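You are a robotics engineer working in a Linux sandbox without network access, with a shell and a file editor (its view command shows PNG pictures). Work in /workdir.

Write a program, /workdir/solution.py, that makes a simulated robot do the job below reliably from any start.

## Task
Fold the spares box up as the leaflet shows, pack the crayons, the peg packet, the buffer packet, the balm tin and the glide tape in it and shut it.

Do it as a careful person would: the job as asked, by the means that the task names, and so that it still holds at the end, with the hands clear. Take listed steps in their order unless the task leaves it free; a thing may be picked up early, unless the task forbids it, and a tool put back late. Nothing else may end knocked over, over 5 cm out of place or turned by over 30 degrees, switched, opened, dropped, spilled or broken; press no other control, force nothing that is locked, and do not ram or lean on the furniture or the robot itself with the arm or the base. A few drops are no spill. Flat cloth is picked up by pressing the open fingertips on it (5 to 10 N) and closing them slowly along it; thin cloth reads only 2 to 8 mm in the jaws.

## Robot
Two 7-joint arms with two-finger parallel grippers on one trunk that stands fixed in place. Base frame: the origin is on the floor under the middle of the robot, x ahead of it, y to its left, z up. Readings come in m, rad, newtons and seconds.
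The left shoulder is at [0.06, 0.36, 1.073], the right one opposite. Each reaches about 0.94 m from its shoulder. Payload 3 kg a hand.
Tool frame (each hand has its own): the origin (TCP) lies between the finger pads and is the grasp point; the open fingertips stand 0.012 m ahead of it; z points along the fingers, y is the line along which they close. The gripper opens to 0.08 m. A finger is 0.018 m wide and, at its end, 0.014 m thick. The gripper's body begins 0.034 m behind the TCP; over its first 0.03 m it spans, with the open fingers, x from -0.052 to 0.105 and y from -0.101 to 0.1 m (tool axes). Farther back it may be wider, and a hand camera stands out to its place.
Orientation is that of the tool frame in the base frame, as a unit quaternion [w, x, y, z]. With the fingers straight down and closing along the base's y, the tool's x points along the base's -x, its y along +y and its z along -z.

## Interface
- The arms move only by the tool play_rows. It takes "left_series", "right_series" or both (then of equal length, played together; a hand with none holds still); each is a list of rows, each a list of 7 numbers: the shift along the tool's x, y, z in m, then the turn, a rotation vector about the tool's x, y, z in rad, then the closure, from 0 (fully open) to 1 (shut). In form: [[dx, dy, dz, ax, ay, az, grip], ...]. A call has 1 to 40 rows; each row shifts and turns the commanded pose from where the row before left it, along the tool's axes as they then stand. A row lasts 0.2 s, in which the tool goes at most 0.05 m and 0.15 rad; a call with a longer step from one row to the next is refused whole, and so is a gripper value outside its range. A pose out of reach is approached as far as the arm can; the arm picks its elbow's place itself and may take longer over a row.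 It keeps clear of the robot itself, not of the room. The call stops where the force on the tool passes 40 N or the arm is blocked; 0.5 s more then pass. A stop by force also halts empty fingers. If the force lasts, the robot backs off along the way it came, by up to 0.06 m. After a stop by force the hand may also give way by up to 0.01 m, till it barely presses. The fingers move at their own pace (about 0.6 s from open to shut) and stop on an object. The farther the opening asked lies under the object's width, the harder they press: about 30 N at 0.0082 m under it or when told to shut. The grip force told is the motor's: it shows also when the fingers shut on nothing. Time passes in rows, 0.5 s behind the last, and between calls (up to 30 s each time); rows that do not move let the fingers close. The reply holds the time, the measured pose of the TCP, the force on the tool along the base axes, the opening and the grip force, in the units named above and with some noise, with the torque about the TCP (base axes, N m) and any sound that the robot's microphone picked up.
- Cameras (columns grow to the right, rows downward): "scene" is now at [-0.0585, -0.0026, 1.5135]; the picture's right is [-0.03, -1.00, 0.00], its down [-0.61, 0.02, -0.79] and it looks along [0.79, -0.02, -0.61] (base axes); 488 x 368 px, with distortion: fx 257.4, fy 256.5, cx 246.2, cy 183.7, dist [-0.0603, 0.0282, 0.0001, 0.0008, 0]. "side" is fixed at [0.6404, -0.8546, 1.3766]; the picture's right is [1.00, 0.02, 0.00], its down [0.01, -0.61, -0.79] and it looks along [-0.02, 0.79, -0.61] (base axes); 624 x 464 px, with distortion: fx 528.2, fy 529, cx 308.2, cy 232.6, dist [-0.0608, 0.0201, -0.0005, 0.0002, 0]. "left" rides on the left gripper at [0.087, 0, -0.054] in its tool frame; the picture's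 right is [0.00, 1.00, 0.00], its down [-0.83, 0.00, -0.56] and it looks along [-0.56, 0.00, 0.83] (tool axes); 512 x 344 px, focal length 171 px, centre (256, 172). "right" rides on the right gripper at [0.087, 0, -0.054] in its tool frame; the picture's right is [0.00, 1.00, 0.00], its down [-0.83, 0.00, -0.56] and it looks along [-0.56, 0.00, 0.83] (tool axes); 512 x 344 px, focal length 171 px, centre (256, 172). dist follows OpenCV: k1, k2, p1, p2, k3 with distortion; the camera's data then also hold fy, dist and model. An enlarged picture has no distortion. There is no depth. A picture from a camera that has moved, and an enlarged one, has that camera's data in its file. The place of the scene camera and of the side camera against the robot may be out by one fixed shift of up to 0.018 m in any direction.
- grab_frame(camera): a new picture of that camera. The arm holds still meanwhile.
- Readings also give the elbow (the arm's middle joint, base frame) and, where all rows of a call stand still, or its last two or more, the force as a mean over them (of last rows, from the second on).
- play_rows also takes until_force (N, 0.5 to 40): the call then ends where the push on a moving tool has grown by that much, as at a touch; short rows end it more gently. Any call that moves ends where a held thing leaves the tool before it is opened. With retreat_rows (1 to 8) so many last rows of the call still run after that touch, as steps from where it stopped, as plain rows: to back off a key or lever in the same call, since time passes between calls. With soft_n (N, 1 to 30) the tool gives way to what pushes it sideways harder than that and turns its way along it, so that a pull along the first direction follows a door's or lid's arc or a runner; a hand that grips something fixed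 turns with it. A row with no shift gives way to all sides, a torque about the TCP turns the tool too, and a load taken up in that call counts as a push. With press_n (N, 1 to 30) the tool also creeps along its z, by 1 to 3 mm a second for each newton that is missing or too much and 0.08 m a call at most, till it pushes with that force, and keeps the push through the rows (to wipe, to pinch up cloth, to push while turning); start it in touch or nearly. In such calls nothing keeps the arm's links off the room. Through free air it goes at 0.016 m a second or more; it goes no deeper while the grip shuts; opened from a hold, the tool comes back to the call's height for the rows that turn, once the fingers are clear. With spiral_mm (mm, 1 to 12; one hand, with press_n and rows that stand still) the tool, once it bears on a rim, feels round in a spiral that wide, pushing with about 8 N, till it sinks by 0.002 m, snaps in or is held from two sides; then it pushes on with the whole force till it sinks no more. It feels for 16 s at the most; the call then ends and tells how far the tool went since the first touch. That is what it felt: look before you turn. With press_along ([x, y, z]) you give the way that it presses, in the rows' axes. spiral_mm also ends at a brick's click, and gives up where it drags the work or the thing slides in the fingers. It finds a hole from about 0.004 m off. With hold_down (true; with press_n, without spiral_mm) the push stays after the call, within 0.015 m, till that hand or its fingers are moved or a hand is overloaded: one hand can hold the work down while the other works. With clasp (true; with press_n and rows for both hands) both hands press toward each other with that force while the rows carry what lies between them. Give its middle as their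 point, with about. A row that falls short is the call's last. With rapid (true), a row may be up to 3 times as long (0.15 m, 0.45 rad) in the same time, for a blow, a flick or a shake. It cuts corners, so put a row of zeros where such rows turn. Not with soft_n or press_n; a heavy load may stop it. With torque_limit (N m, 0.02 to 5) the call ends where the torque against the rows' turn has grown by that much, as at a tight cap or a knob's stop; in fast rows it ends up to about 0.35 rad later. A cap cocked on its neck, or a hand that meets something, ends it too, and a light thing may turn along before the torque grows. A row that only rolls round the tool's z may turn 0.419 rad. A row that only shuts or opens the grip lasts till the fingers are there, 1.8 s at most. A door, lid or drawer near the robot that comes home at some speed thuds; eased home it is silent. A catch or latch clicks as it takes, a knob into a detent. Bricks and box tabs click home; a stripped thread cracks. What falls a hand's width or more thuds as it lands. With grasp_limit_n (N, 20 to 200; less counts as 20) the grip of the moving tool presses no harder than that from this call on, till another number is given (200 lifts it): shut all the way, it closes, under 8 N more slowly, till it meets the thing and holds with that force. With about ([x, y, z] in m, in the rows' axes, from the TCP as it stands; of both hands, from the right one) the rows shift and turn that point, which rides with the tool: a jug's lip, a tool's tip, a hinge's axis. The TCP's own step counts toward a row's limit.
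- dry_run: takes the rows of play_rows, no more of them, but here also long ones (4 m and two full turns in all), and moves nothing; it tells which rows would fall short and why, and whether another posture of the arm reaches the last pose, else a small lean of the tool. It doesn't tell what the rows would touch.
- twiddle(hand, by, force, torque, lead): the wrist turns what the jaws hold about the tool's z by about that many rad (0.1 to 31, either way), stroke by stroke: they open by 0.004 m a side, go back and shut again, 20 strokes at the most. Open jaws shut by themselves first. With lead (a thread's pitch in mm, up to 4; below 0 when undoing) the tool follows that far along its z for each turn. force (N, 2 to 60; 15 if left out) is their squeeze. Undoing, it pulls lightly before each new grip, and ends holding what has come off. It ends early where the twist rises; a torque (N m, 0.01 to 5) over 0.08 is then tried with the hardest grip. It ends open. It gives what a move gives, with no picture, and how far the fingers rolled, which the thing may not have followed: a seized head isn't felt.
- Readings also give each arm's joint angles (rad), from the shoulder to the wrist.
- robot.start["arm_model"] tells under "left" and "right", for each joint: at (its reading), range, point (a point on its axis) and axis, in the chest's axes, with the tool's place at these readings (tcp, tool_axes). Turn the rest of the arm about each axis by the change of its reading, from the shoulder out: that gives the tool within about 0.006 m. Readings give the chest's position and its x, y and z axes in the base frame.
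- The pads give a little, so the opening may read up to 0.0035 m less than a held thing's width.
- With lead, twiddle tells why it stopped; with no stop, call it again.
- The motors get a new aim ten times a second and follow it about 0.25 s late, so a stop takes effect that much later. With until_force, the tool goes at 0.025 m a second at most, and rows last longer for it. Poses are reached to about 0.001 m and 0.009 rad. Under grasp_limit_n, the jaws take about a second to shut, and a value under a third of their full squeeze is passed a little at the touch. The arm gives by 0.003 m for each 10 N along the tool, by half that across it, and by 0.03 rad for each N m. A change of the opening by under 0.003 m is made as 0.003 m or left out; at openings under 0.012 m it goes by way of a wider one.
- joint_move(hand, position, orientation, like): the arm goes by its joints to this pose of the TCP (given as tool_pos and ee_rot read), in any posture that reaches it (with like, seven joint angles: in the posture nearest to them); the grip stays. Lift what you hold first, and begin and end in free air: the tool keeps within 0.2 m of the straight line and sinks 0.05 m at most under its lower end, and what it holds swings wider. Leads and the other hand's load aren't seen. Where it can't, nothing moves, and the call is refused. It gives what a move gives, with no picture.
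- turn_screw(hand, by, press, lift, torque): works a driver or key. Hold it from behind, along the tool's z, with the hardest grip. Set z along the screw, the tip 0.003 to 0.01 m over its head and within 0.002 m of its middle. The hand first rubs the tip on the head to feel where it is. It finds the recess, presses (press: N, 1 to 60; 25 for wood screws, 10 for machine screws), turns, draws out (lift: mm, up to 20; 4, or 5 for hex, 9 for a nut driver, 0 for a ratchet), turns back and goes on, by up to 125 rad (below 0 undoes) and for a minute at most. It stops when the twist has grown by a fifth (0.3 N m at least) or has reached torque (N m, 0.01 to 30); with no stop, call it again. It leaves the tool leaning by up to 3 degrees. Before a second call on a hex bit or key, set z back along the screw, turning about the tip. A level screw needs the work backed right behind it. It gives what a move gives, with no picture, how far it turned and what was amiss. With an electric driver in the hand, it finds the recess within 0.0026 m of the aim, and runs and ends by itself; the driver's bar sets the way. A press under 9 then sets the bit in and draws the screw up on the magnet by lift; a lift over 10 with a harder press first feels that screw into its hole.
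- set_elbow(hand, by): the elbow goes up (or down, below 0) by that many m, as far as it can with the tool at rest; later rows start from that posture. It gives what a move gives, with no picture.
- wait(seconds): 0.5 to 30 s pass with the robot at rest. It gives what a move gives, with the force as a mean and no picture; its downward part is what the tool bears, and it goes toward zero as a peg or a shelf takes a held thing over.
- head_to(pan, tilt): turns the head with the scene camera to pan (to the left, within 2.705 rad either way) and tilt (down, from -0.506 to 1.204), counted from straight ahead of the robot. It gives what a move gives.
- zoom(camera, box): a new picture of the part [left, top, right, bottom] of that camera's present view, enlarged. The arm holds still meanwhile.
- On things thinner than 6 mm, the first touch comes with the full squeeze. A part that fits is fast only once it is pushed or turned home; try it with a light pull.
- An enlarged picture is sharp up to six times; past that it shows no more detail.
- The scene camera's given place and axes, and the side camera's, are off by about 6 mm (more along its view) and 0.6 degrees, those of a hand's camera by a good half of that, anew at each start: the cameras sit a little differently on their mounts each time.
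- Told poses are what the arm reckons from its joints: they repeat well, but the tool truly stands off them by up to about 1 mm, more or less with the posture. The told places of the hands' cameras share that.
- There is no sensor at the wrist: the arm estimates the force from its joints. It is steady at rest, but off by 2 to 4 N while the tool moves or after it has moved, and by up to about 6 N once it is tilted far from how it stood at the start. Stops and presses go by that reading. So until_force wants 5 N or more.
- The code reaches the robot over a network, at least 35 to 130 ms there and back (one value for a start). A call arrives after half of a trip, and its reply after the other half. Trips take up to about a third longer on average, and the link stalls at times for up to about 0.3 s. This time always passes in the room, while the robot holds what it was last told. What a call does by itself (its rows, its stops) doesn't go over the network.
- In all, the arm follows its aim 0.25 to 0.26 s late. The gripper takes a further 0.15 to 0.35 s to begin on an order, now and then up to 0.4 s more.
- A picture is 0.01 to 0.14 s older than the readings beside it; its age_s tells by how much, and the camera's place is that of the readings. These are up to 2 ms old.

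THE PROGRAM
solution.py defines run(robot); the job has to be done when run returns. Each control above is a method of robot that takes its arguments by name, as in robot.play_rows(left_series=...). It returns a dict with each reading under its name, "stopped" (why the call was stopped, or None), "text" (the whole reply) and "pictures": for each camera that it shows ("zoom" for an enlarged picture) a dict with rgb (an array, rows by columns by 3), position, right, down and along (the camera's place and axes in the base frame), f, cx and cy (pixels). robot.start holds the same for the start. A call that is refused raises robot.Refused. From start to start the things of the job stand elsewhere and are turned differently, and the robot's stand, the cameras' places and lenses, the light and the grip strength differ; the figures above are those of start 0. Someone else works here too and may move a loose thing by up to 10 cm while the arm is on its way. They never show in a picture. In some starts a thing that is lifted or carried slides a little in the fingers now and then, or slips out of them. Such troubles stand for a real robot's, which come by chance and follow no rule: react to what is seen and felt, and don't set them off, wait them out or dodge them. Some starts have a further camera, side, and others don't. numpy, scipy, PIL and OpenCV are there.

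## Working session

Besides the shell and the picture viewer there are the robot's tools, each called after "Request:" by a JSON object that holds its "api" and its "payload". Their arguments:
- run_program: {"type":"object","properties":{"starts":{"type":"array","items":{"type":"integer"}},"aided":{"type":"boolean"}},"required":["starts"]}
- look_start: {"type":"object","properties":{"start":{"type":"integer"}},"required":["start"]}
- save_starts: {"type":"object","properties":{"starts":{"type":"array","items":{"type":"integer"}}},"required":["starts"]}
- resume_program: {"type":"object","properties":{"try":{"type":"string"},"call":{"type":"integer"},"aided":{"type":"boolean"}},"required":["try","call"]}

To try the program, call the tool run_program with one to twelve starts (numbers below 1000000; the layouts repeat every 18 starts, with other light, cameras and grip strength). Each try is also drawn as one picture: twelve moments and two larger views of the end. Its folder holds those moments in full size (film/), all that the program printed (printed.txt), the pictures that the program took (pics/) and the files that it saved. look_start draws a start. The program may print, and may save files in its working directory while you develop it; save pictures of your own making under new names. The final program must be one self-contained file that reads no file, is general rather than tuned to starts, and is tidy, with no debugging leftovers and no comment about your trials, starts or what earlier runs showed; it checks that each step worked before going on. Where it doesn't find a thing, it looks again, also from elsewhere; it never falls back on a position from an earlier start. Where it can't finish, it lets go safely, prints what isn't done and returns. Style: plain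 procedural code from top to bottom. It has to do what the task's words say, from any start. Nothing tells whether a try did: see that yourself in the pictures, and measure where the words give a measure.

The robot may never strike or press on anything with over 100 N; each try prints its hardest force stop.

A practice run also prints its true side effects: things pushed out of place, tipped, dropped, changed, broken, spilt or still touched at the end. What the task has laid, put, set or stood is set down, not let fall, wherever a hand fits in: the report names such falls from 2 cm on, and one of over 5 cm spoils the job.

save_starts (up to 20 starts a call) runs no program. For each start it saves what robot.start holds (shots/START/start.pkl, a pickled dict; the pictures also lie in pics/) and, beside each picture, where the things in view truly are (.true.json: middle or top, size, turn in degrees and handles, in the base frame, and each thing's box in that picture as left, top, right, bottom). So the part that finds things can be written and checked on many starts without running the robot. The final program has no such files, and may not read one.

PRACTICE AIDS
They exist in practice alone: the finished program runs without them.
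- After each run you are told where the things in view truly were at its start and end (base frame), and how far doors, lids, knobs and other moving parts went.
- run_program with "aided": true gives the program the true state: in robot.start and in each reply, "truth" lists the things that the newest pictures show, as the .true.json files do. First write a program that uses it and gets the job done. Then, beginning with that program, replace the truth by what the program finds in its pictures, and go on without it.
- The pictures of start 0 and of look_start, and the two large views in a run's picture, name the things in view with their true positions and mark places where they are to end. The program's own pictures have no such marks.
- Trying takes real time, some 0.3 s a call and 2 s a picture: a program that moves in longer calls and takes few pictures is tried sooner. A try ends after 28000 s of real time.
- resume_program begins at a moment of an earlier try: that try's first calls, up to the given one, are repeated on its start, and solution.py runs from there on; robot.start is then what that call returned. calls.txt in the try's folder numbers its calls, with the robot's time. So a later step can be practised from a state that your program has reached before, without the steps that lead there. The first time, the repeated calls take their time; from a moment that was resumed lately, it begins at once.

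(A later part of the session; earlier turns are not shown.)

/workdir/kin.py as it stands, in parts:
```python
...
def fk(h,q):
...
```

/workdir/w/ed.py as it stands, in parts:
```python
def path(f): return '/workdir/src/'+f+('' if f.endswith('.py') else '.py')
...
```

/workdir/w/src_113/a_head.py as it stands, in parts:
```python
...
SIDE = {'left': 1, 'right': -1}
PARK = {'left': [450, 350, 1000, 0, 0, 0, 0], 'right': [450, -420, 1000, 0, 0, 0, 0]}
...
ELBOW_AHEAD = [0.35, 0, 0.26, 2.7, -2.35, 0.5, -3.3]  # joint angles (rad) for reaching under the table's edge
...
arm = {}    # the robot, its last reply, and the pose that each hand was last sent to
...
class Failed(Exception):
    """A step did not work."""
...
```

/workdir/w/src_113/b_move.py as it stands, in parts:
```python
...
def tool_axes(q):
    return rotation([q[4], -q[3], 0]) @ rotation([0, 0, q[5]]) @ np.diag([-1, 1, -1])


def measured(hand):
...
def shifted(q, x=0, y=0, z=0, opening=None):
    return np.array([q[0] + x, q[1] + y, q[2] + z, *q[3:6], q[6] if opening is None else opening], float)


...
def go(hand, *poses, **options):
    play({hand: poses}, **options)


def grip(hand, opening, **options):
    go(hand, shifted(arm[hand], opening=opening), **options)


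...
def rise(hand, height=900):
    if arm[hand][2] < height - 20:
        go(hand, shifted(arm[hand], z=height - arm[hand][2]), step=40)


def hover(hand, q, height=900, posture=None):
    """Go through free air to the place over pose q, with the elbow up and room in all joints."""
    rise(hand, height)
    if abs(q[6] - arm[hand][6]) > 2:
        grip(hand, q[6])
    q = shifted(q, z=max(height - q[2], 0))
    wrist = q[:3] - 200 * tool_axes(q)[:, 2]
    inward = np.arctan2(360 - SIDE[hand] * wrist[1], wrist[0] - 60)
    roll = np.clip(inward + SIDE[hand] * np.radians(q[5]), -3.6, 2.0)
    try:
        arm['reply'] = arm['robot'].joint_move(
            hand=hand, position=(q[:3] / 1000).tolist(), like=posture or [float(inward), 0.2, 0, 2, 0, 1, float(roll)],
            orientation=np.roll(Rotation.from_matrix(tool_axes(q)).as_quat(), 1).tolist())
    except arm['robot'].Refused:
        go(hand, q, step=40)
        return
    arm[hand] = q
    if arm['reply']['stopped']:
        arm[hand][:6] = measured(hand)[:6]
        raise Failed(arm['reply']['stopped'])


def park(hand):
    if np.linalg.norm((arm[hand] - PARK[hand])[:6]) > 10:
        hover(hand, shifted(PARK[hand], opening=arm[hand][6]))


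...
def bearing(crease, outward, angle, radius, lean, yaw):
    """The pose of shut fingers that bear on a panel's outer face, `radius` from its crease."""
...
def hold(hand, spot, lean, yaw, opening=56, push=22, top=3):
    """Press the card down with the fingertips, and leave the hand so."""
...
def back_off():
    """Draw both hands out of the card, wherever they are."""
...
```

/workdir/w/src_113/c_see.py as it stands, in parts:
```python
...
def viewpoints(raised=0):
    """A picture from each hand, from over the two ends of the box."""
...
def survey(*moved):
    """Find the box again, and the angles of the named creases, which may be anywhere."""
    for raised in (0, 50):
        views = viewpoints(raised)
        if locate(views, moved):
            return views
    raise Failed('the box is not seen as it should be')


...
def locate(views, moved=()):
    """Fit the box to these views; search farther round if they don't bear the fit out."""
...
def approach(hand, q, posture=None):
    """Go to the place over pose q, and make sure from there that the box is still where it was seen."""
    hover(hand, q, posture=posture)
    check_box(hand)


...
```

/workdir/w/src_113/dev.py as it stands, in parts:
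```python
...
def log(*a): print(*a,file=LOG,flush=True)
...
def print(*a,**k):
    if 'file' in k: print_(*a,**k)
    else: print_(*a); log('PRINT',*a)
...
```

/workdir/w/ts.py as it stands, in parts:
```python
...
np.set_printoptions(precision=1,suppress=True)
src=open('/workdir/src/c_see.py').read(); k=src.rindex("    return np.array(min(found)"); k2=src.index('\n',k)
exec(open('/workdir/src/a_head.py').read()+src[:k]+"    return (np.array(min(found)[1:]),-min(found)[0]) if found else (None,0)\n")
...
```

View /workdir/runs/113_start123/film.png

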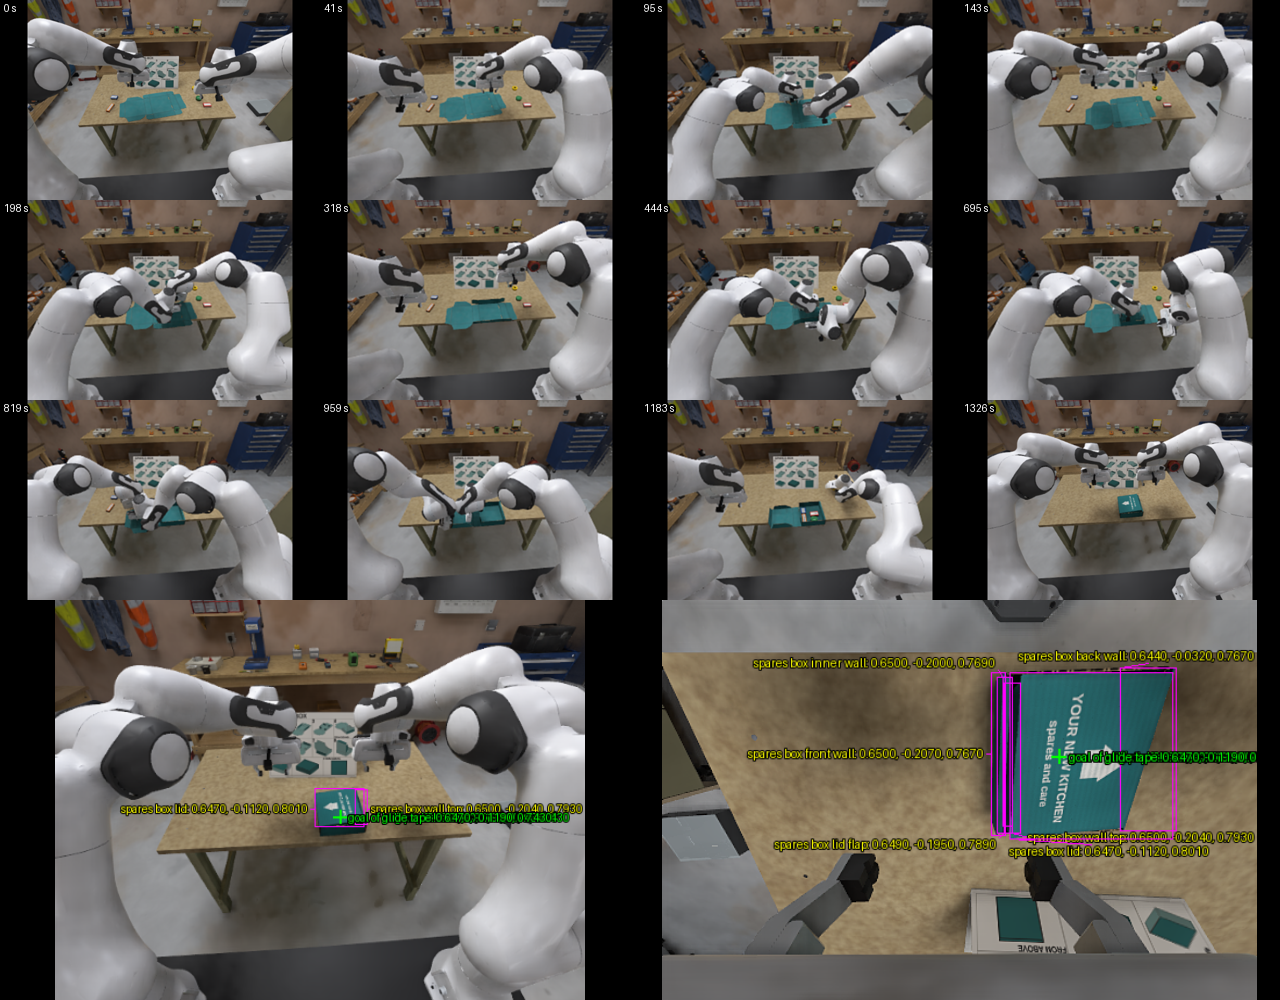

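```bash
cd /workdir && ./N 113_start123 636 672 200 | cut -c1-200; sed -n 638,660p runs/113_start123/calls.txt | tr '\n' ';'; echo; grep -h 'MOVED' runs/*/log.txt | cut -c1-140 | head -20; ls runs/113_start123/pics | tail -12
```

```text
SEE #638 True 662/719 0s [569.9 -121.4 1.9] err[-1.2 1 -0.2] sN=89 sF=90 eNf=90 eFf=90 eNb=86 eFb=87 h1=90(+4) h2=80 h3=99 fl=71 wN=93 wF=94 in=50
THING crayons [529 -67 2] [-0.1 -1.6 -0.4]
THING peg packet [606 -66 -178] [-0.6 -1 -0.3]
THING buffer packet [570 -147 -88] [-0.5 -0.8 -0.5]
THING balm tin [515 -139 -97] [-0 1.2 -76 ]
THING glide tape [626 -136 -96] [1 -1.5 -76.2]
STEP bringing the box back into its lane #638
STEP shutting the lid #638
.#639 hover>grip R z207.9 w60.0 q[9 17 0 111 2 64 8] F [-1 -0 1] [1 -0 0] 
.#640 approach>hover R z147.8 w60.0 q[-27 17 34 131 48 43 -125] F [-1 -0 2] [-2 0 2] 
CHECK right hold_front 298 325 [0.1 0.5 0 ]
.#642 swing_lid>hold_front R z66.3 w60.0 q[-25 30 33 129 48 34 -131] F [-0 -1 -1] [-3 -1 3] h4=0.0 h5=-0.0 fl=70.9 tip 314.8/42.8 y=-0.6
.#643 swing_lid>hold_front R z46.4 w60.0 q[-25 33 32 128 48 32 -132] F [0 -1 -0] [-5 -1 16] h4=0.0 h5=-0.0 fl=70.9 tip 314.8/42.8 y=-0.6
.#644 anything_astray>hover L z188.6 w80.0 q[28 35 2 85 4 68 28] F [0 -2 2] [-2 -0 14] 
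THING crayons [529 -67 2] [0.7 -0.2 -1.9]
THING peg packet [606 -66 -178] [-0.7 -0.6 -1.4]
THING buffer packet [570 -147 -88] [-0.3 -0.1 -0.4]
THING balm tin [515 -139 -97] [0.4 0.7 87.8]
THING glide tape [626 -136 -96] [0.3 -0.9 -81.5]
MOVED buffer packet 645 646 [570 -147 752] [562 -149 752] -96.0 0
MOVED glide tape 645 646 [626 -136 752] [607 -173 752] -35.0 0
.#646 hover>grip L z188.3 w0.0 q[28 35 2 86 4 68 28] F [-1 -2 2] [-3 -2 14] 
.#647 approach>hover L z147.6 w0.0 q[-81 41 82 162 -1 -4 -93] F [-3 2 0] [-3 -2 14] 
CHECK left swing_lid 324 400 [0.3 -3 -0.5]
.#649 shut_lid>swing_lid L z-22.7 w0.0 q[-53 63 48 150 -6 -21 -109] F [0 1 2] [-4 -1 14] h4=0.0 h5=-0.0 fl=70.9 tip 314.8/42.8 y=-0.6
.#650 shut_lid>swing_lid L z-22.5 w0.0 q[-47 63 48 149 -3 -24 -107] F [-1 2 0] [-3 -2 14] h4=0.0 h5=0.0 fl=70.9 tip 314.8/42.8 y=-0.6
.#651 shut_lid>swing_lid L z111.4 w0.0 q[-50 43 69 155 8 -17 -93] F [1 3 -1] [-3 -2 14] h4=0.0 h5=18.3 fl=70.7 tip 293.0/96.3 y=-0.6
.#652 shut_lid>swing_lid L z118.1 w0.0 q[-4 44 46 114 9 12 -70] F [-0 3 2] [-2 -1 13] h4=0.0 h5=43.6 fl=70.7 tip 237.6/153.7 y=-0.6
.#653 shut_lid>swing_lid L z91.4 w0.0 q[7 42 34 110 5 17 -62] F [-1 -1 4] [-2 -1 12] h4=90.5 h5=59.1 fl=70.7 tip -87.8/106.8 y=-0.6
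.#654 shut_lid>swing_lid R z71.4 w60.0 q[-27 28 32 129 47 36 -131] F [-1 -0 3] [-2 0 1] h4=90.5 h5=59.0 fl=70.7 tip -87.7/107.1 y=-0.6
.#655 shut_lid>tuck_flap R z85.8 w60.0 q[-28 26 32 129 47 38 -130] F [-0 -0 3] [-3 -0 1] h4=90.5 h5=59.1 fl=70.7 tip -87.8/106.8 y=-0.6
.#656 shut_lid>tuck_flap L z80.6 w0.0 q[12 42 29 108 3 20 -58] F [-2 -1 3] [-3 -1 2] h4=90.1 h5=66.8 fl=70.7 tip -92.9/84.2 y=-0.6
.#657 shut_lid>tuck_flap R z74.8 w60.0 q[-25 29 34 129 48 33 -129] F [-3 2 4] [-1 -4 2] h4=89.4 h5=67.6 fl=108.3 tip -66.5/72.7 y=-0.6
.#658 shut_lid>tuck_flap L z71.0 w0.0 q[16 42 26 107 1 21 -55] R z61.5 w60.0 q[-24 31 34 128 48 32 -130] F [-1 2 5] [-2 -3 3] h4=89.0 h5=77.6 fl=111.0 tip -65.3/47.0 y=-0.6
.#659 shut_lid>tuck_flap R z66.4 w60.0 q[-28 29 32 129 46 36 -131] F [-1 2 5] [-3 -0 2] h4=89.2 h5=77.8 fl=95.4 tip -77.3/45.9 y=-0.6
.#660 shut_lid>tuck_flap L z62.0 w0.0 q[16 44 26 106 1 20 -55] F [0 -2 4] [-3 -1 2] h4=89.0 h5=86.0 fl=92.7 tip -76.6/23.1 y=-0.6
.#661 shut_lid>tuck_flap R z141.4 w60.0 q[-31 18 32 130 45 46 -127] F [0 -1 1] [-2 -0 1] h4=88.9 h5=86.3 fl=92.5 tip -76.6/22.6 y=-0.6
.#662 shut_box>shut_lid L z61.3 w0.0 q[16 44 26 106 1 20 -55] F [-4 3 13] [-2 -0 1] eNb92
.#663 shut_lid>wait F [-4 1 13] [-2 -0 1] 
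.#664 shut_box>shut_lid L z70.3 w0.0 q[16 43 26 106 1 21 -55] F [0 -0 1] [-2 -0 1] eNb90
.#665 shut_lid>rise L z147.9 w0.0 q[13 34 29 108 3 28 -54] F [-2 0 1] [-2 -1 3] 
.#666 hover>grip R z141.4 w80.0 q[-31 18 32 130 45 46 -127] F [-0 1 2] [-1 -1 3] 
.#668 hover>grip L z147.9 w80.0 q[13 34 29 108 3 28 -54] F [1 -0 1] [-1 -0 0] 
SEE #671 True 695/742 5s [571.5 -121.2 1.7] err[-0.4 0.9 -0.2] sN=89 sF=90 eNf=90 eFf=90 eNb=90 eFb=90 h1=90(+4) h2=80 h3=99 h4=89 h5=87 fl=92(-15) wN=93 wF=94 in=51
STEP pushing the box back #671
.#672 park>hover L z248.3 w80.0 q[-32 -26 34 152 18 51 -13] F [-1 -0 -0] [-1 0 0] 
638 1229.3 s play_rows;639 1233.2 s joint_move;640 1233.3 s grab_frame;641 1234.6 s play_rows;642 1236.8 s play_rows;643 1238.0 s joint_move;644 1238.1 s grab_frame;645 1244.7 s play_rows;646 1248.9 s joint_move;647 1249.0 s grab_frame;648 1251.2 s play_rows;649 1253.0 s play_rows;650 1256.8 s play_rows;651 1265.5 s play_rows;652 1266.8 s play_rows;653 1269.0 s play_rows;654 1270.0 s play_rows;655 1271.2 s play_rows;656 1275.0 s play_rows;657 1277.6 s play_rows;658 1279.0 s play_rows;659 1280.2 s play_rows;660 1281.8 s play_rows;
MOVED crayons 542 543 [531. -70. 752.] [535. -67. 752.] 1.0 0
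MOVED balm tin 542 543 [ 518. -142.  754.] [ 520. -139.  753.] -83.0 0
MOVED balm tin 594 595 [ 506. -176.  753.] [ 517. -143.  753.] -82.0 0
MOVED glide tape 608 609 [ 610. -177.  752.] [ 622. -143.  752.] -64.0 0
MOVED crayons 628 629 [529. -73. 752.] [532. -69. 752.] 1.0 0
MOVED peg packet 628 629 [609. -71. 753.] [612. -69. 753.] -178.0 0
MOVED balm tin 628 629 [ 516. -144.  754.] [ 518. -140.  753.] -83.0 0
MOVED crayons 1023 1024 [532. -70. 752.] [535. -68. 752.] 1.0 0
MOVED crayons 825 826 [531. -68. 758.] [536. -63. 758.] 0.0 90
MOVED peg packet 825 826 [610. -68. 753.] [615. -66. 753.] 0.0 180
MOVED buffer packet 825 826 [ 572. -147.  752.] [ 575. -144.  752.] 90.0 180
MOVED balm tin 825 826 [ 517. -136.  753.] [ 519. -131.  753.] -12.0 180
MOVED glide tape 825 826 [ 629. -128.  752.] [ 632. -126.  752.] 96.0 180
MOVED crayons 964 965 [529. -71. 752.] [532. -68. 752.] 2.0 180
MOVED peg packet 964 965 [608. -69. 753.] [611. -67. 753.] 1.0 180
MOVED balm tin 964 965 [ 515. -141.  753.] [ 517. -138.  753.] 22.0 180
MOVED balm tin 587 588 [520. -81. 753.] [522. -84. 753.] -78.0 0
MOVED peg packet 588 589 [612.  -9. 753.] [615.  -7. 753.] -177.0 0
MOVED balm tin 588 589 [522. -84. 753.] [526. -83. 753.] -78.0 0
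MOVED peg packet 589 590 [615.  -7. 753.] [618.  -9. 753.] -178.0 0
707_left.json
707_left.png
729_left.json
729_left.png
730_right.json
730_right.png
733_right.json
733_right.png
741_left.json
741_left.png
742_right.json
742_right.png
```

```bash
cd /workdir && for d in runs/113_* runs/09[5-9]_* runs/11[02]_*; do a=$(grep -E 'shut_box>shut_lid L' $d/log.txt | head -1 | sed -e 's/q\[[^]]*\]//' -e 's/  */ /g' | cut -c1-70); b=$(grep -B1 '^STEP pushing' $d/log.txt | head -1 | grep -o 'h4=.*fl=[0-9]*'); [ -n "$a" ] && echo "${d#runs/} $a | $b"; done | cut -c1-150; python3 - <<'E'
import sys; sys.path.insert(0,'/workdir')
from kin import *
def dev(h,a,b):
    a,b=np.radians(a),np.radians(b); P=np.array([fk(h,a+(b-a)*t)[0] for t in np.linspace(0,1,41)])
    d=P[-1]-P[0]; u=np.clip((P-P[0])@d/max(d@d,1e-9),0,1); off=np.linalg.norm(P-P[0]-u[:,None]*d,axis=1)
    return f"off {off.max():.3f} sink {min(P[0,2],P[-1,2])-P[:,2].min():.3f} top {P[:,2].max():.3f}"
V=[8,22,1,103,2,67,8]
for n,q in (('116 refused',[15,-2,12,152,-142,21,-197]),('120 refused',[17,-1,12,151,-140,22,-198]),('114',[21,2,12,148,-130,24,-204]),('121',[15,-2,12,152,-144,21,-196]),('119',[14,-2,13,153,-140,22,-197])):
    print(n,dev('right',np.array(q,float),np.array(V,float)))
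E
grep -h -B2 -A1 'REFUSED' runs/09*/log.txt | sed -e 's/  */ /g' | cut -c1-130
```

```text
113_start114 .#600 shut_box>shut_lid L z55.6 w0.0 F [-1. -1. 4.] [ 1. -0. -2.] h593 | h4=88 h5=93(-3) fl=86
113_start115 .#660 shut_box>shut_lid L z55.2 w0.0 F [-1. -1. 2.] [-3. -0. -1.] h593 | h4=88 h5=93 fl=87
113_start117 .#545 shut_box>shut_lid L z55.0 w0.0 F [2. 0. 1.] [-1. -1. -1.] h592 f | h4=89(+12) h5=92(-13) fl=88
113_start118 .#637 shut_box>shut_lid L z55.1 w0.6 F [ 1. -1. 4.] [ 0. -1. -3.] h592 | h4=89 h5=92(-3) fl=88
113_start119 .#568 shut_box>shut_lid L z55.6 w0.0 F [ 1. -0. -1.] [ 0. -3. 1.] h593 | h4=88 h5=93 fl=87
113_start121 .#600 shut_box>shut_lid L z55.4 w0.0 F [-1. -1. 3.] [ 1. -1. 1.] h593  | h4=89 h5=93(-4) fl=87
113_start122 .#556 shut_box>shut_lid L z55.6 w0.0 F [ 3. -1. 3.] [-2. -3. -1.] h593 | h4=88 h5=93(-3) fl=86
113_start123 .#662 shut_box>shut_lid L z61.3 w0.0 F [-4. 3. 13.] [-2. -0. 1.] eNb92 | h4=89 h5=87 fl=92
113_start124 .#568 shut_box>shut_lid L z56.2 w0.0 F [ 0. -0. 2.] [ 2. -0. -2.] h592 | h4=88 h5=93 fl=87
113_start125 .#542 shut_box>shut_lid L z55.3 w0.0 F [-0. 1. 1.] [1. 3. 1.] h593 h48 | h4=88 h5=93 fl=87
096_start18 .#572 shut_box>shut_lid L z56.3 w0.0 F [-0. 0. 0.] [-0. -3. -1.] h593  | h4=88 h5=93 fl=87
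097_start23 .#564 shut_box>shut_lid L z55.3 w0.0 F [ 2. -3. 3.] [ 1. -3. 1.] h594  | h4=88 h5=94(-3) fl=86
097_start25 .#546 shut_box>shut_lid L z55.0 w0.0 F [-2. 0. 0.] [-0. 1. -1.] h594 f | h4=88 h5=94(-3) fl=86
097_start28 .#550 shut_box>shut_lid L z55.1 w0.2 F [0. 1. 1.] [-2. -1. -1.] h594 f | h4=88 h5=94 fl=86
097_start31 .#526 shut_box>shut_lid L z55.8 w0.0 F [ 1. -1. 1.] [ 0. -0. -3.] h592 | h4=89 h5=92 fl=88
097_start35 .#551 shut_box>shut_lid L z55.5 w0.0 F [ 1. 0. -1.] [-2. 0. -1.] h592  | h4=88 h5=92 fl=87
097_start36 .#553 shut_box>shut_lid L z61.2 w0.0 F [-4. 2. 11.] [ 4. -3. 1.]  | h4=87 h5=88 fl=90
098_start36 .#553 shut_box>shut_lid L z56.0 w0.0 F [ 1. -0. -0.] [ 2. -2. -0.] h59 | h4=88 h5=92 fl=88
099_start36 .#639 shut_box>shut_lid L z55.2 w0.0 F [ 0. -0. 2.] [ 5. -2. 2.] h594  | h4=88 h5=94 fl=86
110_start28 .#836 shut_box>shut_lid L z55.3 w0.8 F [-1. -0. 2.] [-2. -2. 2.] h593  | h4=88 h5=93 fl=86
112_start28 .#975 shut_box>shut_lid L z55.5 w0.8 F [0. 1. 2.] [-2. 0. 1.] h592 fl8 | h4=88 h5=92 fl=88
116 refused off 0.032 sink 0.000 top 0.968
120 refused off 0.035 sink 0.000 top 0.966
114 off 0.037 sink 0.000 top 0.962
121 off 0.033 sink 0.000 top 0.969
119 off 0.029 sink 0.000 top 0.964
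.#546 shut_lid>swing_lid R z42.7 w61.7 q[ -25 34 32 127 47 32 -132] F [ 0. -1. 1.] [ 1. -2. 3.] h4=0.0 h5=-0.0 fl=72.9 tip 313.3/4
.#547 hover>grip L z208.3 w0.0 q[ 20 24 2 101 4 67 21] F [ 0. -1. 1.] [ 1. -2. 3.] 
#548 REFUSED joint_move it found no way there; nothing moved {'hand': 'left', 'position': [0.48119607739740816, 0.2100354215852946
.#549 approach>hover L z148.1 w0.0 q[ 1 -1 14 152 92 32 -157] F [ 1. -3. -0.] [ 2. -1. 4.] 
```

```bash
cd /workdir && python3 - <<'E'
def sub(f,a,b):
    s=open(f).read(); assert s.count(a)==1,(f,a,s.count(a)); open(f,'w').write(s.replace(a,b))
M,C='src/b_move.py','src/c_see.py'
s=open(M).read(); i=s.index('def hover('); j=s.index('def park(')
s=s[:i]+'''def by_joints(hand, q, posture=None):
    """Go to pose q with the elbow up and room in all joints; tell whether the robot has found a way."""
    wrist = q[:3] - 200 * tool_axes(q)[:, 2]
    inward = np.arctan2(360 - SIDE[hand] * wrist[1], wrist[0] - 60)
    roll = np.clip(inward + SIDE[hand] * np.radians(q[5]), -3.6, 2.0)
    try:
        arm['reply'] = arm['robot'].joint_move(
            hand=hand, position=(q[:3] / 1000).tolist(), like=posture or [float(inward), 0.2, 0, 2, 0, 1, float(roll)],
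            orientation=np.roll(Rotation.from_matrix(tool_axes(q)).as_quat(), 1).tolist())
    except arm['robot'].Refused:
        return False
    arm[hand] = q
    if arm['reply']['stopped']:
        arm[hand][:6] = measured(hand)[:6]
        raise Failed(arm['reply']['stopped'])
    return True


def hover(hand, q, height=900, posture=None):
    """Go through free air to the place over pose q; if there is no direct way, then round by the parking place."""
    rise(hand, height)
    if abs(q[6] - arm[hand][6]) > 2:
        grip(hand, q[6])
    q = shifted(q, z=max(height - q[2], 0))
    if not by_joints(hand, q, posture):
        by_joints(hand, shifted(PARK[hand], opening=q[6]))
        if not by_joints(hand, q, posture):
            go(hand, q, step=40)


'''+s[j:]
open(M,'w').write(s)
sub(C,'''    for raised in (0, 50):
        views = viewpoints(raised)
        if locate(views, moved):
''','''    for raised in (0, 50, 25):
        try:
            views = viewpoints(raised)
        except Failed:
            back_off()
            continue
        if locate(views, moved):
''')
E
./R 113_start115 'folding the near side' vis <<'E'
park('left')
hand, crease, width, top, lean, holder = 'right', np.array([-96, -30, 1.5]), 51.5, 152, (48, 6), ('left', (28, 30), (6, 0), -180, 70, 26)
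def pose(angle): return bearing(crease, (-1, 0), angle, width - 11, lean, 0)
outside = shifted(pose(-25), x=-40)
approach(hand, outside, ELBOW_AHEAD)
go(hand, outside, step=40)
hold(*holder)
go(hand, pose(-25), *map(pose, np.linspace(-10, 98, 9)), step=6)
for a in range(104,153,4):
    go(hand,pose(a),step=6); log('A',a,measured('left')[:3],D['T']['spares box'][1]['centre'],[D['T'][k][1]['centre'] for k in ('spares box lid','spares box inner wall','spares box right side')])
E
```

```text
113_start115 121
```

Request:
{"api": "resume_program", "payload": {"try": "113_start115", "call": 121, "aided": true}}

```text
start 115: the program ran to its end; ended at 257 s after 25 calls; force stops 1, the hardest at 40 N; side effects: spares box is still touched; spares box left side is still touched; picture: runs/114_start115/film.png
truly, at the start (base frame, m): spares box middle [0.701, -0.064, 0.741], turned -11.0 degrees; crayons middle [0.607, 0.269, 0.749], turned 17.0 degrees; spares box inside top [0.701, -0.062, 0.743], turned -11.0 degrees; peg packet middle [0.769, 0.369, 0.75], turned -107.0 degrees; buffer packet middle [0.581, -0.399, 0.749], turned -119.0 degrees; balm tin middle [0.734, -0.379, 0.75], turned -53.0 degrees; glide tape middle [0.845, -0.39, 0.749], turned -103.0 degrees; spares box left front ear middle [0.56, -0.151, 0.741], turned to -0.0 degrees (shut 90.0, open 0.0); spares box inner wall middle [0.669, -0.23, 0.741], turned to -0.0 degrees (shut 90.0, open 0.0); spares box wall top middle [0.675, -0.202, 0.741], turned to -0.0 degrees (shut 90.0, open 0.0); spares box left back ear middle [0.602, 0.069, 0.741], turned to 0.0 degrees (shut 90.0, open 0.0); spares box front wall middle [0.68, -0.174, 0.741], turned to -0.0 degrees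 (shut 90.0, open 0.0); spares box left lid wing middle [0.633, 0.176, 0.741], turned to 0.0 degrees (shut 90.0, open 0.0); spares box left side middle [0.581, -0.041, 0.741], turned to 0.0 degrees (shut 90.0, open 0.0); spares box back wall middle [0.722, 0.047, 0.741], turned to -0.0 degrees (shut 90.0, open 0.0); spares box lid middle [0.742, 0.152, 0.741], turned to 0.0 degrees (shut 90.0, open 0.0)
truly, at the end (base frame, m): spares box middle [0.603, -0.12, 0.741], turned 3.0 degrees; crayons middle [0.599, 0.271, 0.749], turned 19.0 degrees; spares box inside top [0.603, -0.118, 0.743], turned 3.0 degrees; peg packet middle [0.769, 0.369, 0.75], turned -107.0 degrees; buffer packet middle [0.581, -0.399, 0.749], turned -119.0 degrees; balm tin middle [0.734, -0.379, 0.75], turned -53.0 degrees; glide tape middle [0.845, -0.39, 0.749], turned -103.0 degrees; spares box left side middle [0.524, -0.123, 0.76], turned to 133.7 degrees (shut 90.0, open 0.0); spares box right side middle [0.7, -0.115, 0.767], turned to 88.3 degrees (shut 90.0, open 0.0); spares box back wall middle [0.598, -0.008, 0.741], turned to -0.0 degrees (shut 90.0, open 0.0); spares box left front ear middle [0.529, -0.236, 0.76], turned to -1.2 degrees (shut 90.0, open 0.0); spares box right back ear middle [0.704, -0.005, 0.767], turned to -18.3 degrees (shut 90.0, open 0.0); spares box front wall middle [0.608, -0.232, 0.742], turned to 0.0 degrees (shut 90.0, open 0.0); spares box left back ear middle [0.519, -0.012, 0.76], turned to -1.2 degrees (shut 90.0, open 0.0); spares box wall top middle [0.609, -0.261, 0.742], turned to 0.0 degrees (shut 90.0, open 0.0); spares box right front ear middle [0.713, -0.226, 0.767], turned to -15.0 degrees (shut 90.0, open 0.0)
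truly, parts that move: spares box left front ear turns from 90 (shut) to 0 (open) degrees: -0 at the start, -1.2 to -0 on the way, -1.2 at the end; spares box inner wall turns from 90 (shut) to 0 (open) degrees: -0 at the start, -0 to -0 on the way, 0 at the end; spares box wall top turns from 90 (shut) to 0 (open) degrees: -0 at the start, -0 to -0 on the way, 0 at the end; spares box left back ear turns from 90 (shut) to 0 (open) degrees: 0 at the start, -1.2 to 0 on the way, -1.2 at the end; spares box front wall turns from 90 (shut) to 0 (open) degrees: -0 at the start, -0 to -0 on the way, 0 at the end; spares box left lid wing turns from 90 (shut) to 0 (open) degrees: 0 at the start, 0 to 0 on the way, 0 at the end; spares box left side turns from 90 (shut) to 0 (open) degrees: 0 at the start, 0 to 134.9 on the way, 133.7 at the end; spares box back wall turns from 90 (shut) to 0 (open) degrees: -0 at the start, -0.1 to 1.2 on the way, -0 at the end
```

```bash
cd /workdir && ./N 114_start115 131 160 200
```

```text
.#131 hold L z6.7 w69.9 q[38 54 1 85 -8 37 -133] F [0 -1 -0] [-1 -2 -1] 
.#132 hold L z3.6 w69.9 q[39 54 0 85 -7 36 -134] F [-3 4 11] [-2 -1 -2] 
.#133 hold L z3.6 w69.9 q[39 54 0 85 -7 36 -134] F [0 1 16] [-2 -1 -1] 
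.#134 hold L z3.5 w69.9 q[39 54 0 85 -7 36 -134] F [-1 1 21] [-2 -1 -1] 
.#135 R z31.5 w0.0 q[13 23 13 142 -153 36 -188] F [-1 2 21] [-6 -3 -0] sN94
.#136 R z31.2 w0.0 q[13 24 13 141 -153 36 -188] F [-0 1 21] [-5 -4 -0] sN99
A 104 [625.5 -89.8 755.5] [0.6, -0.121, 0.741] [[0.593, 0.098, 0.741], [0.606, -0.29, 0.742], [0.698, -0.118, 0.767]]
.#137 R z31.7 w0.0 q[13 24 13 141 -153 36 -189] F [1 1 22] [-5 -4 0] sN104
A 108 [625.5 -89.8 755.5] [0.601, -0.121, 0.741] [[0.593, 0.098, 0.741], [0.606, -0.29, 0.742], [0.698, -0.118, 0.767]]
.#138 R z30.8 w0.0 q[13 24 13 140 -153 35 -189] F [1 1 22] [-6 -2 -1] sN108
A 112 [625.5 -89.8 755.5] [0.601, -0.121, 0.741] [[0.593, 0.098, 0.741], [0.606, -0.29, 0.742], [0.698, -0.118, 0.767]]
.#139 R z30.3 w0.0 q[13 25 13 140 -153 35 -189] F [1 1 22] [-7 -2 -0] sN112
A 116 [625.5 -89.8 755.5] [0.601, -0.121, 0.741] [[0.593, 0.098, 0.741], [0.606, -0.29, 0.742], [0.698, -0.118, 0.767]]
.#140 R z28.2 w0.0 q[13 25 13 139 -153 35 -189] F [1 0 22] [-6 -4 -0] sN117
A 120 [625.5 -89.8 755.5] [0.601, -0.121, 0.741] [[0.593, 0.098, 0.741], [0.606, -0.29, 0.742], [0.698, -0.118, 0.767]]
.#141 R z29.1 w0.0 q[13 25 12 139 -153 34 -189] F [1 1 22] [-7 -1 -2] sN122
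A 124 [625.6 -89.8 755.5] [0.601, -0.121, 0.741] [[0.593, 0.098, 0.741], [0.606, -0.29, 0.742], [0.698, -0.118, 0.767]]
.#142 R z29.5 w0.0 q[13 25 12 138 -153 34 -189] F [1 1 22] [-6 -2 -1] sN126
A 128 [625.6 -89.8 755.5] [0.601, -0.121, 0.741] [[0.593, 0.098, 0.741], [0.606, -0.29, 0.742], [0.698, -0.118, 0.767]]
.#143 R z29.6 w0.0 q[13 26 12 137 -153 34 -189] F [1 0 22] [-5 -3 -1] sN130
A 132 [625.6 -89.8 755.5] [0.601, -0.121, 0.741] [[0.593, 0.098, 0.741], [0.606, -0.29, 0.742], [0.698, -0.117, 0.767]]
.#144 R z29.8 w0.0 q[13 26 12 136 -153 33 -190] F [2 0 22] [-8 -4 -1] sN133
A 136 [625.6 -89.8 755.5] [0.601, -0.121, 0.741] [[0.593, 0.098, 0.741], [0.606, -0.29, 0.742], [0.698, -0.117, 0.767]]
.#145 R z29.4 w0.0 q[13 26 12 136 -153 33 -190] F [2 0 22] [-10 -2 -1] 
A 140 [625.7 -89.7 755.5] [0.601, -0.121, 0.741] [[0.593, 0.098, 0.741], [0.606, -0.29, 0.742], [0.698, -0.117, 0.767]]
!#146 R z30.6 w0.0 q[13 26 12 136 -153 33 -190] F [0 -0 -0] [-3 -3 2] stopped in row 1 (left hand): F at 40 N (the readings are from after the stop)
FAILED stopped in row 1 (left hand): F at 40 N (the readings are from after the stop)
```

```bash
cd /workdir && wc -l src/*.py && cat B && cat src/a_head.py src/b_move.py
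```

```text
   84 src/a_head.py
  171 src/b_move.py
  444 src/c_see.py
  334 src/d_fold.py
  122 src/dev.py
  490 src/e_pack.py
 1645 total
#!/bin/bash
# B truth|half|vis|final
cd /workdir; cat src/a_head.py src/b_move.py src/c_see.py src/d_fold.py src/e_pack.py > solution.py
[ $1 = final ] && exit
cat src/dev.py >> solution.py
case $1 in truth) echo "USE_TRUTH=True";; half) echo "USE_TRUTH=1";; *) echo "USE_TRUTH=False";; esac >> solution.py
"""Fold the spares box up, pack the five things in it and shut it.

Lengths are in mm, angles in degrees. A pose is [x, y, z, lean in x, lean in y, yaw, opening].
Box points are (X, Y, height over the table) from the middle of its floor: X away from the robot,
Y toward the lid. Folded card springs back, so each crease is bent well past its final angle.
"""
import cv2
import numpy as np
from scipy.ndimage import map_coordinates
from scipy.optimize import least_squares, minimize
from scipy.spatial.transform import Rotation

HANDS = ('left', 'right')
OTHER = {'left': 'right', 'right': 'left'}
SIDE = {'left': 1, 'right': -1}
PARK = {'left': [450, 350, 1000, 0, 0, 0, 0], 'right': [450, -420, 1000, 0, 0, 0, 0]}
WORKPLACE = (680, -100, 740)  # the part of the table top round which the blank is searched for
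ELBOW_AHEAD = [0.35, 0, 0.26, 2.7, -2.35, 0.5, -3.3]  # joint angles (rad) for reaching under the table's edge
SKEW = 2  # the box is worked on slightly askew, so that none of its edges can catch along the table's edge
CLEAR_VIEW = (505, 290)  # columns and rows of a hand's picture; the gripper's body fills the rows below
MOUNT = {hand: [f'{hand} {k}' for k in ('dx', 'dy', 'dz', 'rx', 'ry', 'rz')] for hand in HANDS}


def across(*half):
    """The outline that is made of these corners and their mirror images."""
    return [*half, *[(-x, y) for x, y in half[::-1]]]


# The flat blank. Name: the panel that it hangs on, and its outline, which begins with the crease.
PANELS = {
    'floor': (None, across((96.3, -86.5), (96.3, 86.5))),
    'front wall': ('floor', [(-97.3, -86.5), (97.3, -86.5), (97.3, -137.7), (-97.3, -137.7)]),
    'wall top': ('front wall', [(-93.6, -137.7), (93.6, -137.7), (93.3, -144.5), (-93.3, -144.5)]),
    'inner wall': ('wall top', [(-93.3, -144.5), (93.3, -144.5), (90.3, -192.8), (-90.3, -192.8)]),
    'back wall': ('floor', [(-96, 86.5), (96, 86.5), (96, 137.6), (-96, 137.6)]),
    'lid': ('back wall', [(-92.3, 137.6), (92.3, 137.6), (92.3, 300.5), (-92.3, 300.5)]),
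    'flap': ('lid', [(-87, 300.5), (87, 300.5), (75, 344.2), (-75, 344.2)]),
}
for end, s in (('near', -1), ('far', 1)):
    PANELS[f'{end} side'] = ('floor', [(s * x, y) for x, y in ((96.3, -83), (96.3, 83), (146.8, 83), (146.8, -83))])
    PANELS[f'{end} wing'] = ('lid', [(s * x, y) for x, y in (
        (92.3, 145.5), (92.3, 295), (134.5, 279), (134.5, 193), (122, 167), (107, 151))])
    for wall, e in (('front', -1), ('back', 1)):
        PANELS[f'{end} {wall} ear'] = (f'{end} side', [(s * x, e * y) for x, y in (
            (99, 83), (145, 83), (145, 122), (135, 142.3), (99, 142.3))])
# The panels that stay square once the inner wall has clicked into the floor.
LOCKED = {'front wall': 89.5, 'wall top': 80.5, 'inner wall': 99, 'near side': 90, 'far side': 90,
          'near front ear': 89.6, 'far front ear': 89.6}

# Name: size, whether it is round, hues (degrees), least saturation, then its place in the box:
# X and Y of its middle, the hand's yaw there, and how far along the thing from its middle it is gripped.
THINGS = {
    'crayons': ((85, 30, 18), False, (12, 29), 0.42, (-39, 56, 0, 18)),
    'peg packet': ((55, 38, 20), False, (205, 250), 0.38, (40, 54, 0, -17)),
    'buffer packet': ((62, 42, 18), False, (-20, 12), 0.42, (0, -24, 90, 0)),
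    'balm tin': ((53, 53, 21), True, (100, 158), 0.30, (-55, -15, 0, 0)),
    'glide tape': ((52, 52, 19), True, (40, 62), 0.64, (55, -16, 0, 0)),
}
WOOD = np.array([1.15, 1.04, 0.81])  # the table's red, green and blue, on which pictures are balanced

arm = {}    # the robot, its last reply, and the pose that each hand was last sent to
world = {}  # the box's place and creases, the table's height and edge, the errors of the camera mounts


class Failed(Exception):
    """A step did not work."""


def sin(a):
    return np.sin(np.radians(a))


def cos(a):
    return np.cos(np.radians(a))


def rotation(vector):
    return Rotation.from_rotvec(vector, degrees=True).as_matrix()


def unit(v):
    return v / np.linalg.norm(v, axis=-1, keepdims=True)


# ---------------------------------------------------------------- moving

def tool_axes(q):
    return rotation([q[4], -q[3], 0]) @ rotation([0, 0, q[5]]) @ np.diag([-1, 1, -1])


def measured(hand):
    reply = arm['reply']
    axes = Rotation.from_quat(np.roll(reply[hand + '_ee_rot'], -1)).as_matrix()
    aside = max(np.hypot(*axes[:2, 2]), 1e-9)
    lean = axes[:2, 2] / aside * np.degrees(np.arctan2(aside, -axes[2, 2]))
    spin = tool_axes([0, 0, 0, *lean, 0]).T @ axes
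    near = arm[hand][5]
    yaw = near + (180 - np.degrees(np.arctan2(spin[1, 0], spin[0, 0])) - near) % 360 - 180
    return np.array([*1000 * np.array(reply[hand + '_tool_pos']), *lean, yaw, 1000 * reply[hand + '_width']])


def force(hand):
    return np.array(arm['reply'][hand + '_ft_force'])


def shifted(q, x=0, y=0, z=0, opening=None):
    return np.array([q[0] + x, q[1] + y, q[2] + z, *q[3:6], q[6] if opening is None else opening], float)


def play(ways, step=30, **options):
    """Take each hand through its list of poses, with at most `step` mm and 8 degrees a row."""
    ways = {hand: np.vstack([arm[hand], way]) for hand, way in ways.items()}
    legs = np.diff(list(ways.values()), axis=1)
    counts = np.maximum(np.linalg.norm(legs[..., :3], axis=2) / step, np.linalg.norm(legs[..., 3:6], axis=2) / 8)
    counts = np.maximum(np.ceil(counts.max(axis=0) - 1e-6), 1).astype(int)
    rows = {hand: [] for hand in ways}
    for hand, way in ways.items():
        for begin, finish, count in zip(way, way[1:], counts):
            poses = np.linspace(begin, finish, count + 1)
            for a, b in zip(poses, poses[1:]):
                back = tool_axes(a).T
                turn = Rotation.from_matrix(back @ tool_axes(b)).as_rotvec()
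                rows[hand].append(np.r_[back @ (b - a)[:3] / 1000, turn, np.clip(1 - b[6] / 80, 0, 1)].tolist())
    short = False
    for i in range(0, counts.sum(), 40):
        reply = arm['reply'] = arm['robot'].play_rows(**{h + '_series': rows[h][i:i + 40] for h in ways}, **options)
        arm['clicks'] += reply['text'].count('click')
        short = short or 'out of reach' in reply['text'] or 'would meet' in reply['text']
        if reply['stopped']:
            break
    for hand, way in ways.items():
        arm[hand] = way[-1].copy()
    if reply['stopped'] or short:
        missed = max(np.linalg.norm((measured(hand) - arm[hand])[:3]) for hand in ways)
        for hand in HANDS if reply['stopped'] else ways:
            arm[hand][:6] = measured(hand)[:6]
        if 'until_force' not in options and (reply['stopped'] or missed > 8):
            raise Failed(reply['stopped'] or 'a pose is out of reach')


def go(hand, *poses, **options):
    play({hand: poses}, **options)


def grip(hand, opening, **options):
    go(hand, shifted(arm[hand], opening=opening), **options)


def wait(seconds):
    arm['reply'] = arm['robot'].wait(seconds=seconds)


def rise(hand, height=900):
    if arm[hand][2] < height - 20:
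        go(hand, shifted(arm[hand], z=height - arm[hand][2]), step=40)


def by_joints(hand, q, posture=None):
    """Go to pose q with the elbow up and room in all joints; tell whether the robot has found a way."""
    wrist = q[:3] - 200 * tool_axes(q)[:, 2]
    inward = np.arctan2(360 - SIDE[hand] * wrist[1], wrist[0] - 60)
    roll = np.clip(inward + SIDE[hand] * np.radians(q[5]), -3.6, 2.0)
    try:
        arm['reply'] = arm['robot'].joint_move(
            hand=hand, position=(q[:3] / 1000).tolist(), like=posture or [float(inward), 0.2, 0, 2, 0, 1, float(roll)],
            orientation=np.roll(Rotation.from_matrix(tool_axes(q)).as_quat(), 1).tolist())
    except arm['robot'].Refused:
        return False
    arm[hand] = q
    if arm['reply']['stopped']:
        arm[hand][:6] = measured(hand)[:6]
        raise Failed(arm['reply']['stopped'])
    return True


def hover(hand, q, height=900, posture=None):
    """Go through free air to the place over pose q; if there is no direct way, then round by the parking place."""
    rise(hand, height)
    if abs(q[6] - arm[hand][6]) > 2:
        grip(hand, q[6])
    q = shifted(q, z=max(height - q[2], 0))
    if not by_joints(hand, q, posture):
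        by_joints(hand, shifted(PARK[hand], opening=q[6]))
        if not by_joints(hand, q, posture):
            go(hand, q, step=40)


def park(hand):
    if np.linalg.norm((arm[hand] - PARK[hand])[:6]) > 10:
        hover(hand, shifted(PARK[hand], opening=arm[hand][6]))


def box_axes():
    return rotation([0, 0, world['yaw']])


def at(point, lean=(0, 0), yaw=0, opening=0, part=(0, 0, 12)):
    """The pose that brings this part of the tool (at first the middle of its tip) to a box point."""
    q = np.array([0, 0, 0, *box_axes()[:2, :2] @ lean, yaw + world['yaw'], opening])
    q[:3] = [world['x'], world['y'], world['table']] + box_axes() @ point - tool_axes(q) @ part
    return q


def lowest_at(point, lean, yaw, opening=0):
    """As `at`, but the fingers' lowest corner has the point's height."""
    q = at(point, lean, yaw, opening)
    return shifted(q, z=np.abs(tool_axes(q)[2, :2]) @ [9, opening / 2 + 14])


def bearing(crease, outward, angle, radius, lean, yaw):
    """The pose of shut fingers that bear on a panel's outer face, `radius` from its crease."""
    along = np.array([*cos(angle) * np.array(outward), sin(angle)])
    normal = np.array([*sin(angle) * np.array(outward), -cos(angle)])
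    into = -tool_axes(at(crease, lean, yaw)).T @ box_axes() @ normal
    corner = [9, 14] * np.clip(4 * into[:2], -1, 1)
    return at(crease + radius * along + 1.5 * normal, lean, yaw, 0, (*corner, 12))


def hold(hand, spot, lean, yaw, opening=56, push=22, top=3):
    """Press the card down with the fingertips, and leave the hand so."""
    def over(height):
        return lowest_at([*spot, top + height], lean, yaw, opening)

    approach(hand, over(130))
    go(hand, over(60), over(12), step=40)
    go(hand, over(3), step=4)
    idle = force(hand)
    sag = np.r_[unit(over(0)[:2] - [60, 360 * SIDE[hand]]) / 4, 1]
    go(hand, shifted(over(0), *-7 * sag), step=4)
    for _ in range(2):
        felt = force(hand) - idle
        deeper = np.clip((push - felt[2]) / 2.6, -4, 4)
        go(hand, shifted(arm[hand], *np.r_[np.clip(felt[:2] / 5, -2, 2), 0] - deeper * sag), step=4)


def crease_for(hand, normal, seconds=8):
    """Make up for the arm's give against a panel with this outward normal, and let the crease set."""
    goal, normal = arm[hand][:3].copy(), box_axes() @ normal
    for _ in range(3):
        if np.linalg.norm(force(hand)) < 20:
            go(hand, shifted(arm[hand], *normal * np.clip((goal - measured(hand)[:3]) @ normal, -5, 5)), step=3)
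    wait(seconds)


def back_off():
    """Draw both hands out of the card, wherever they are."""
    arm.update({hand: measured(hand) for hand in HANDS})
    low = [hand for hand in HANDS if arm[hand][2] < 880]
    for hand in sorted(low, key=lambda h: force(h)[2]):
        grip(hand, min(arm[hand][6] + 14, 80), until_force=40)
        go(hand, shifted(arm[hand], *-55 * tool_axes(arm[hand])[:, 2]), step=10, until_force=30)
    for hand in sorted(low, key=lambda h: np.hypot(*arm[h][3:5])):
        go(hand, shifted(arm[hand], y=30 * SIDE[hand], z=930 - arm[hand][2]), until_force=30)
```

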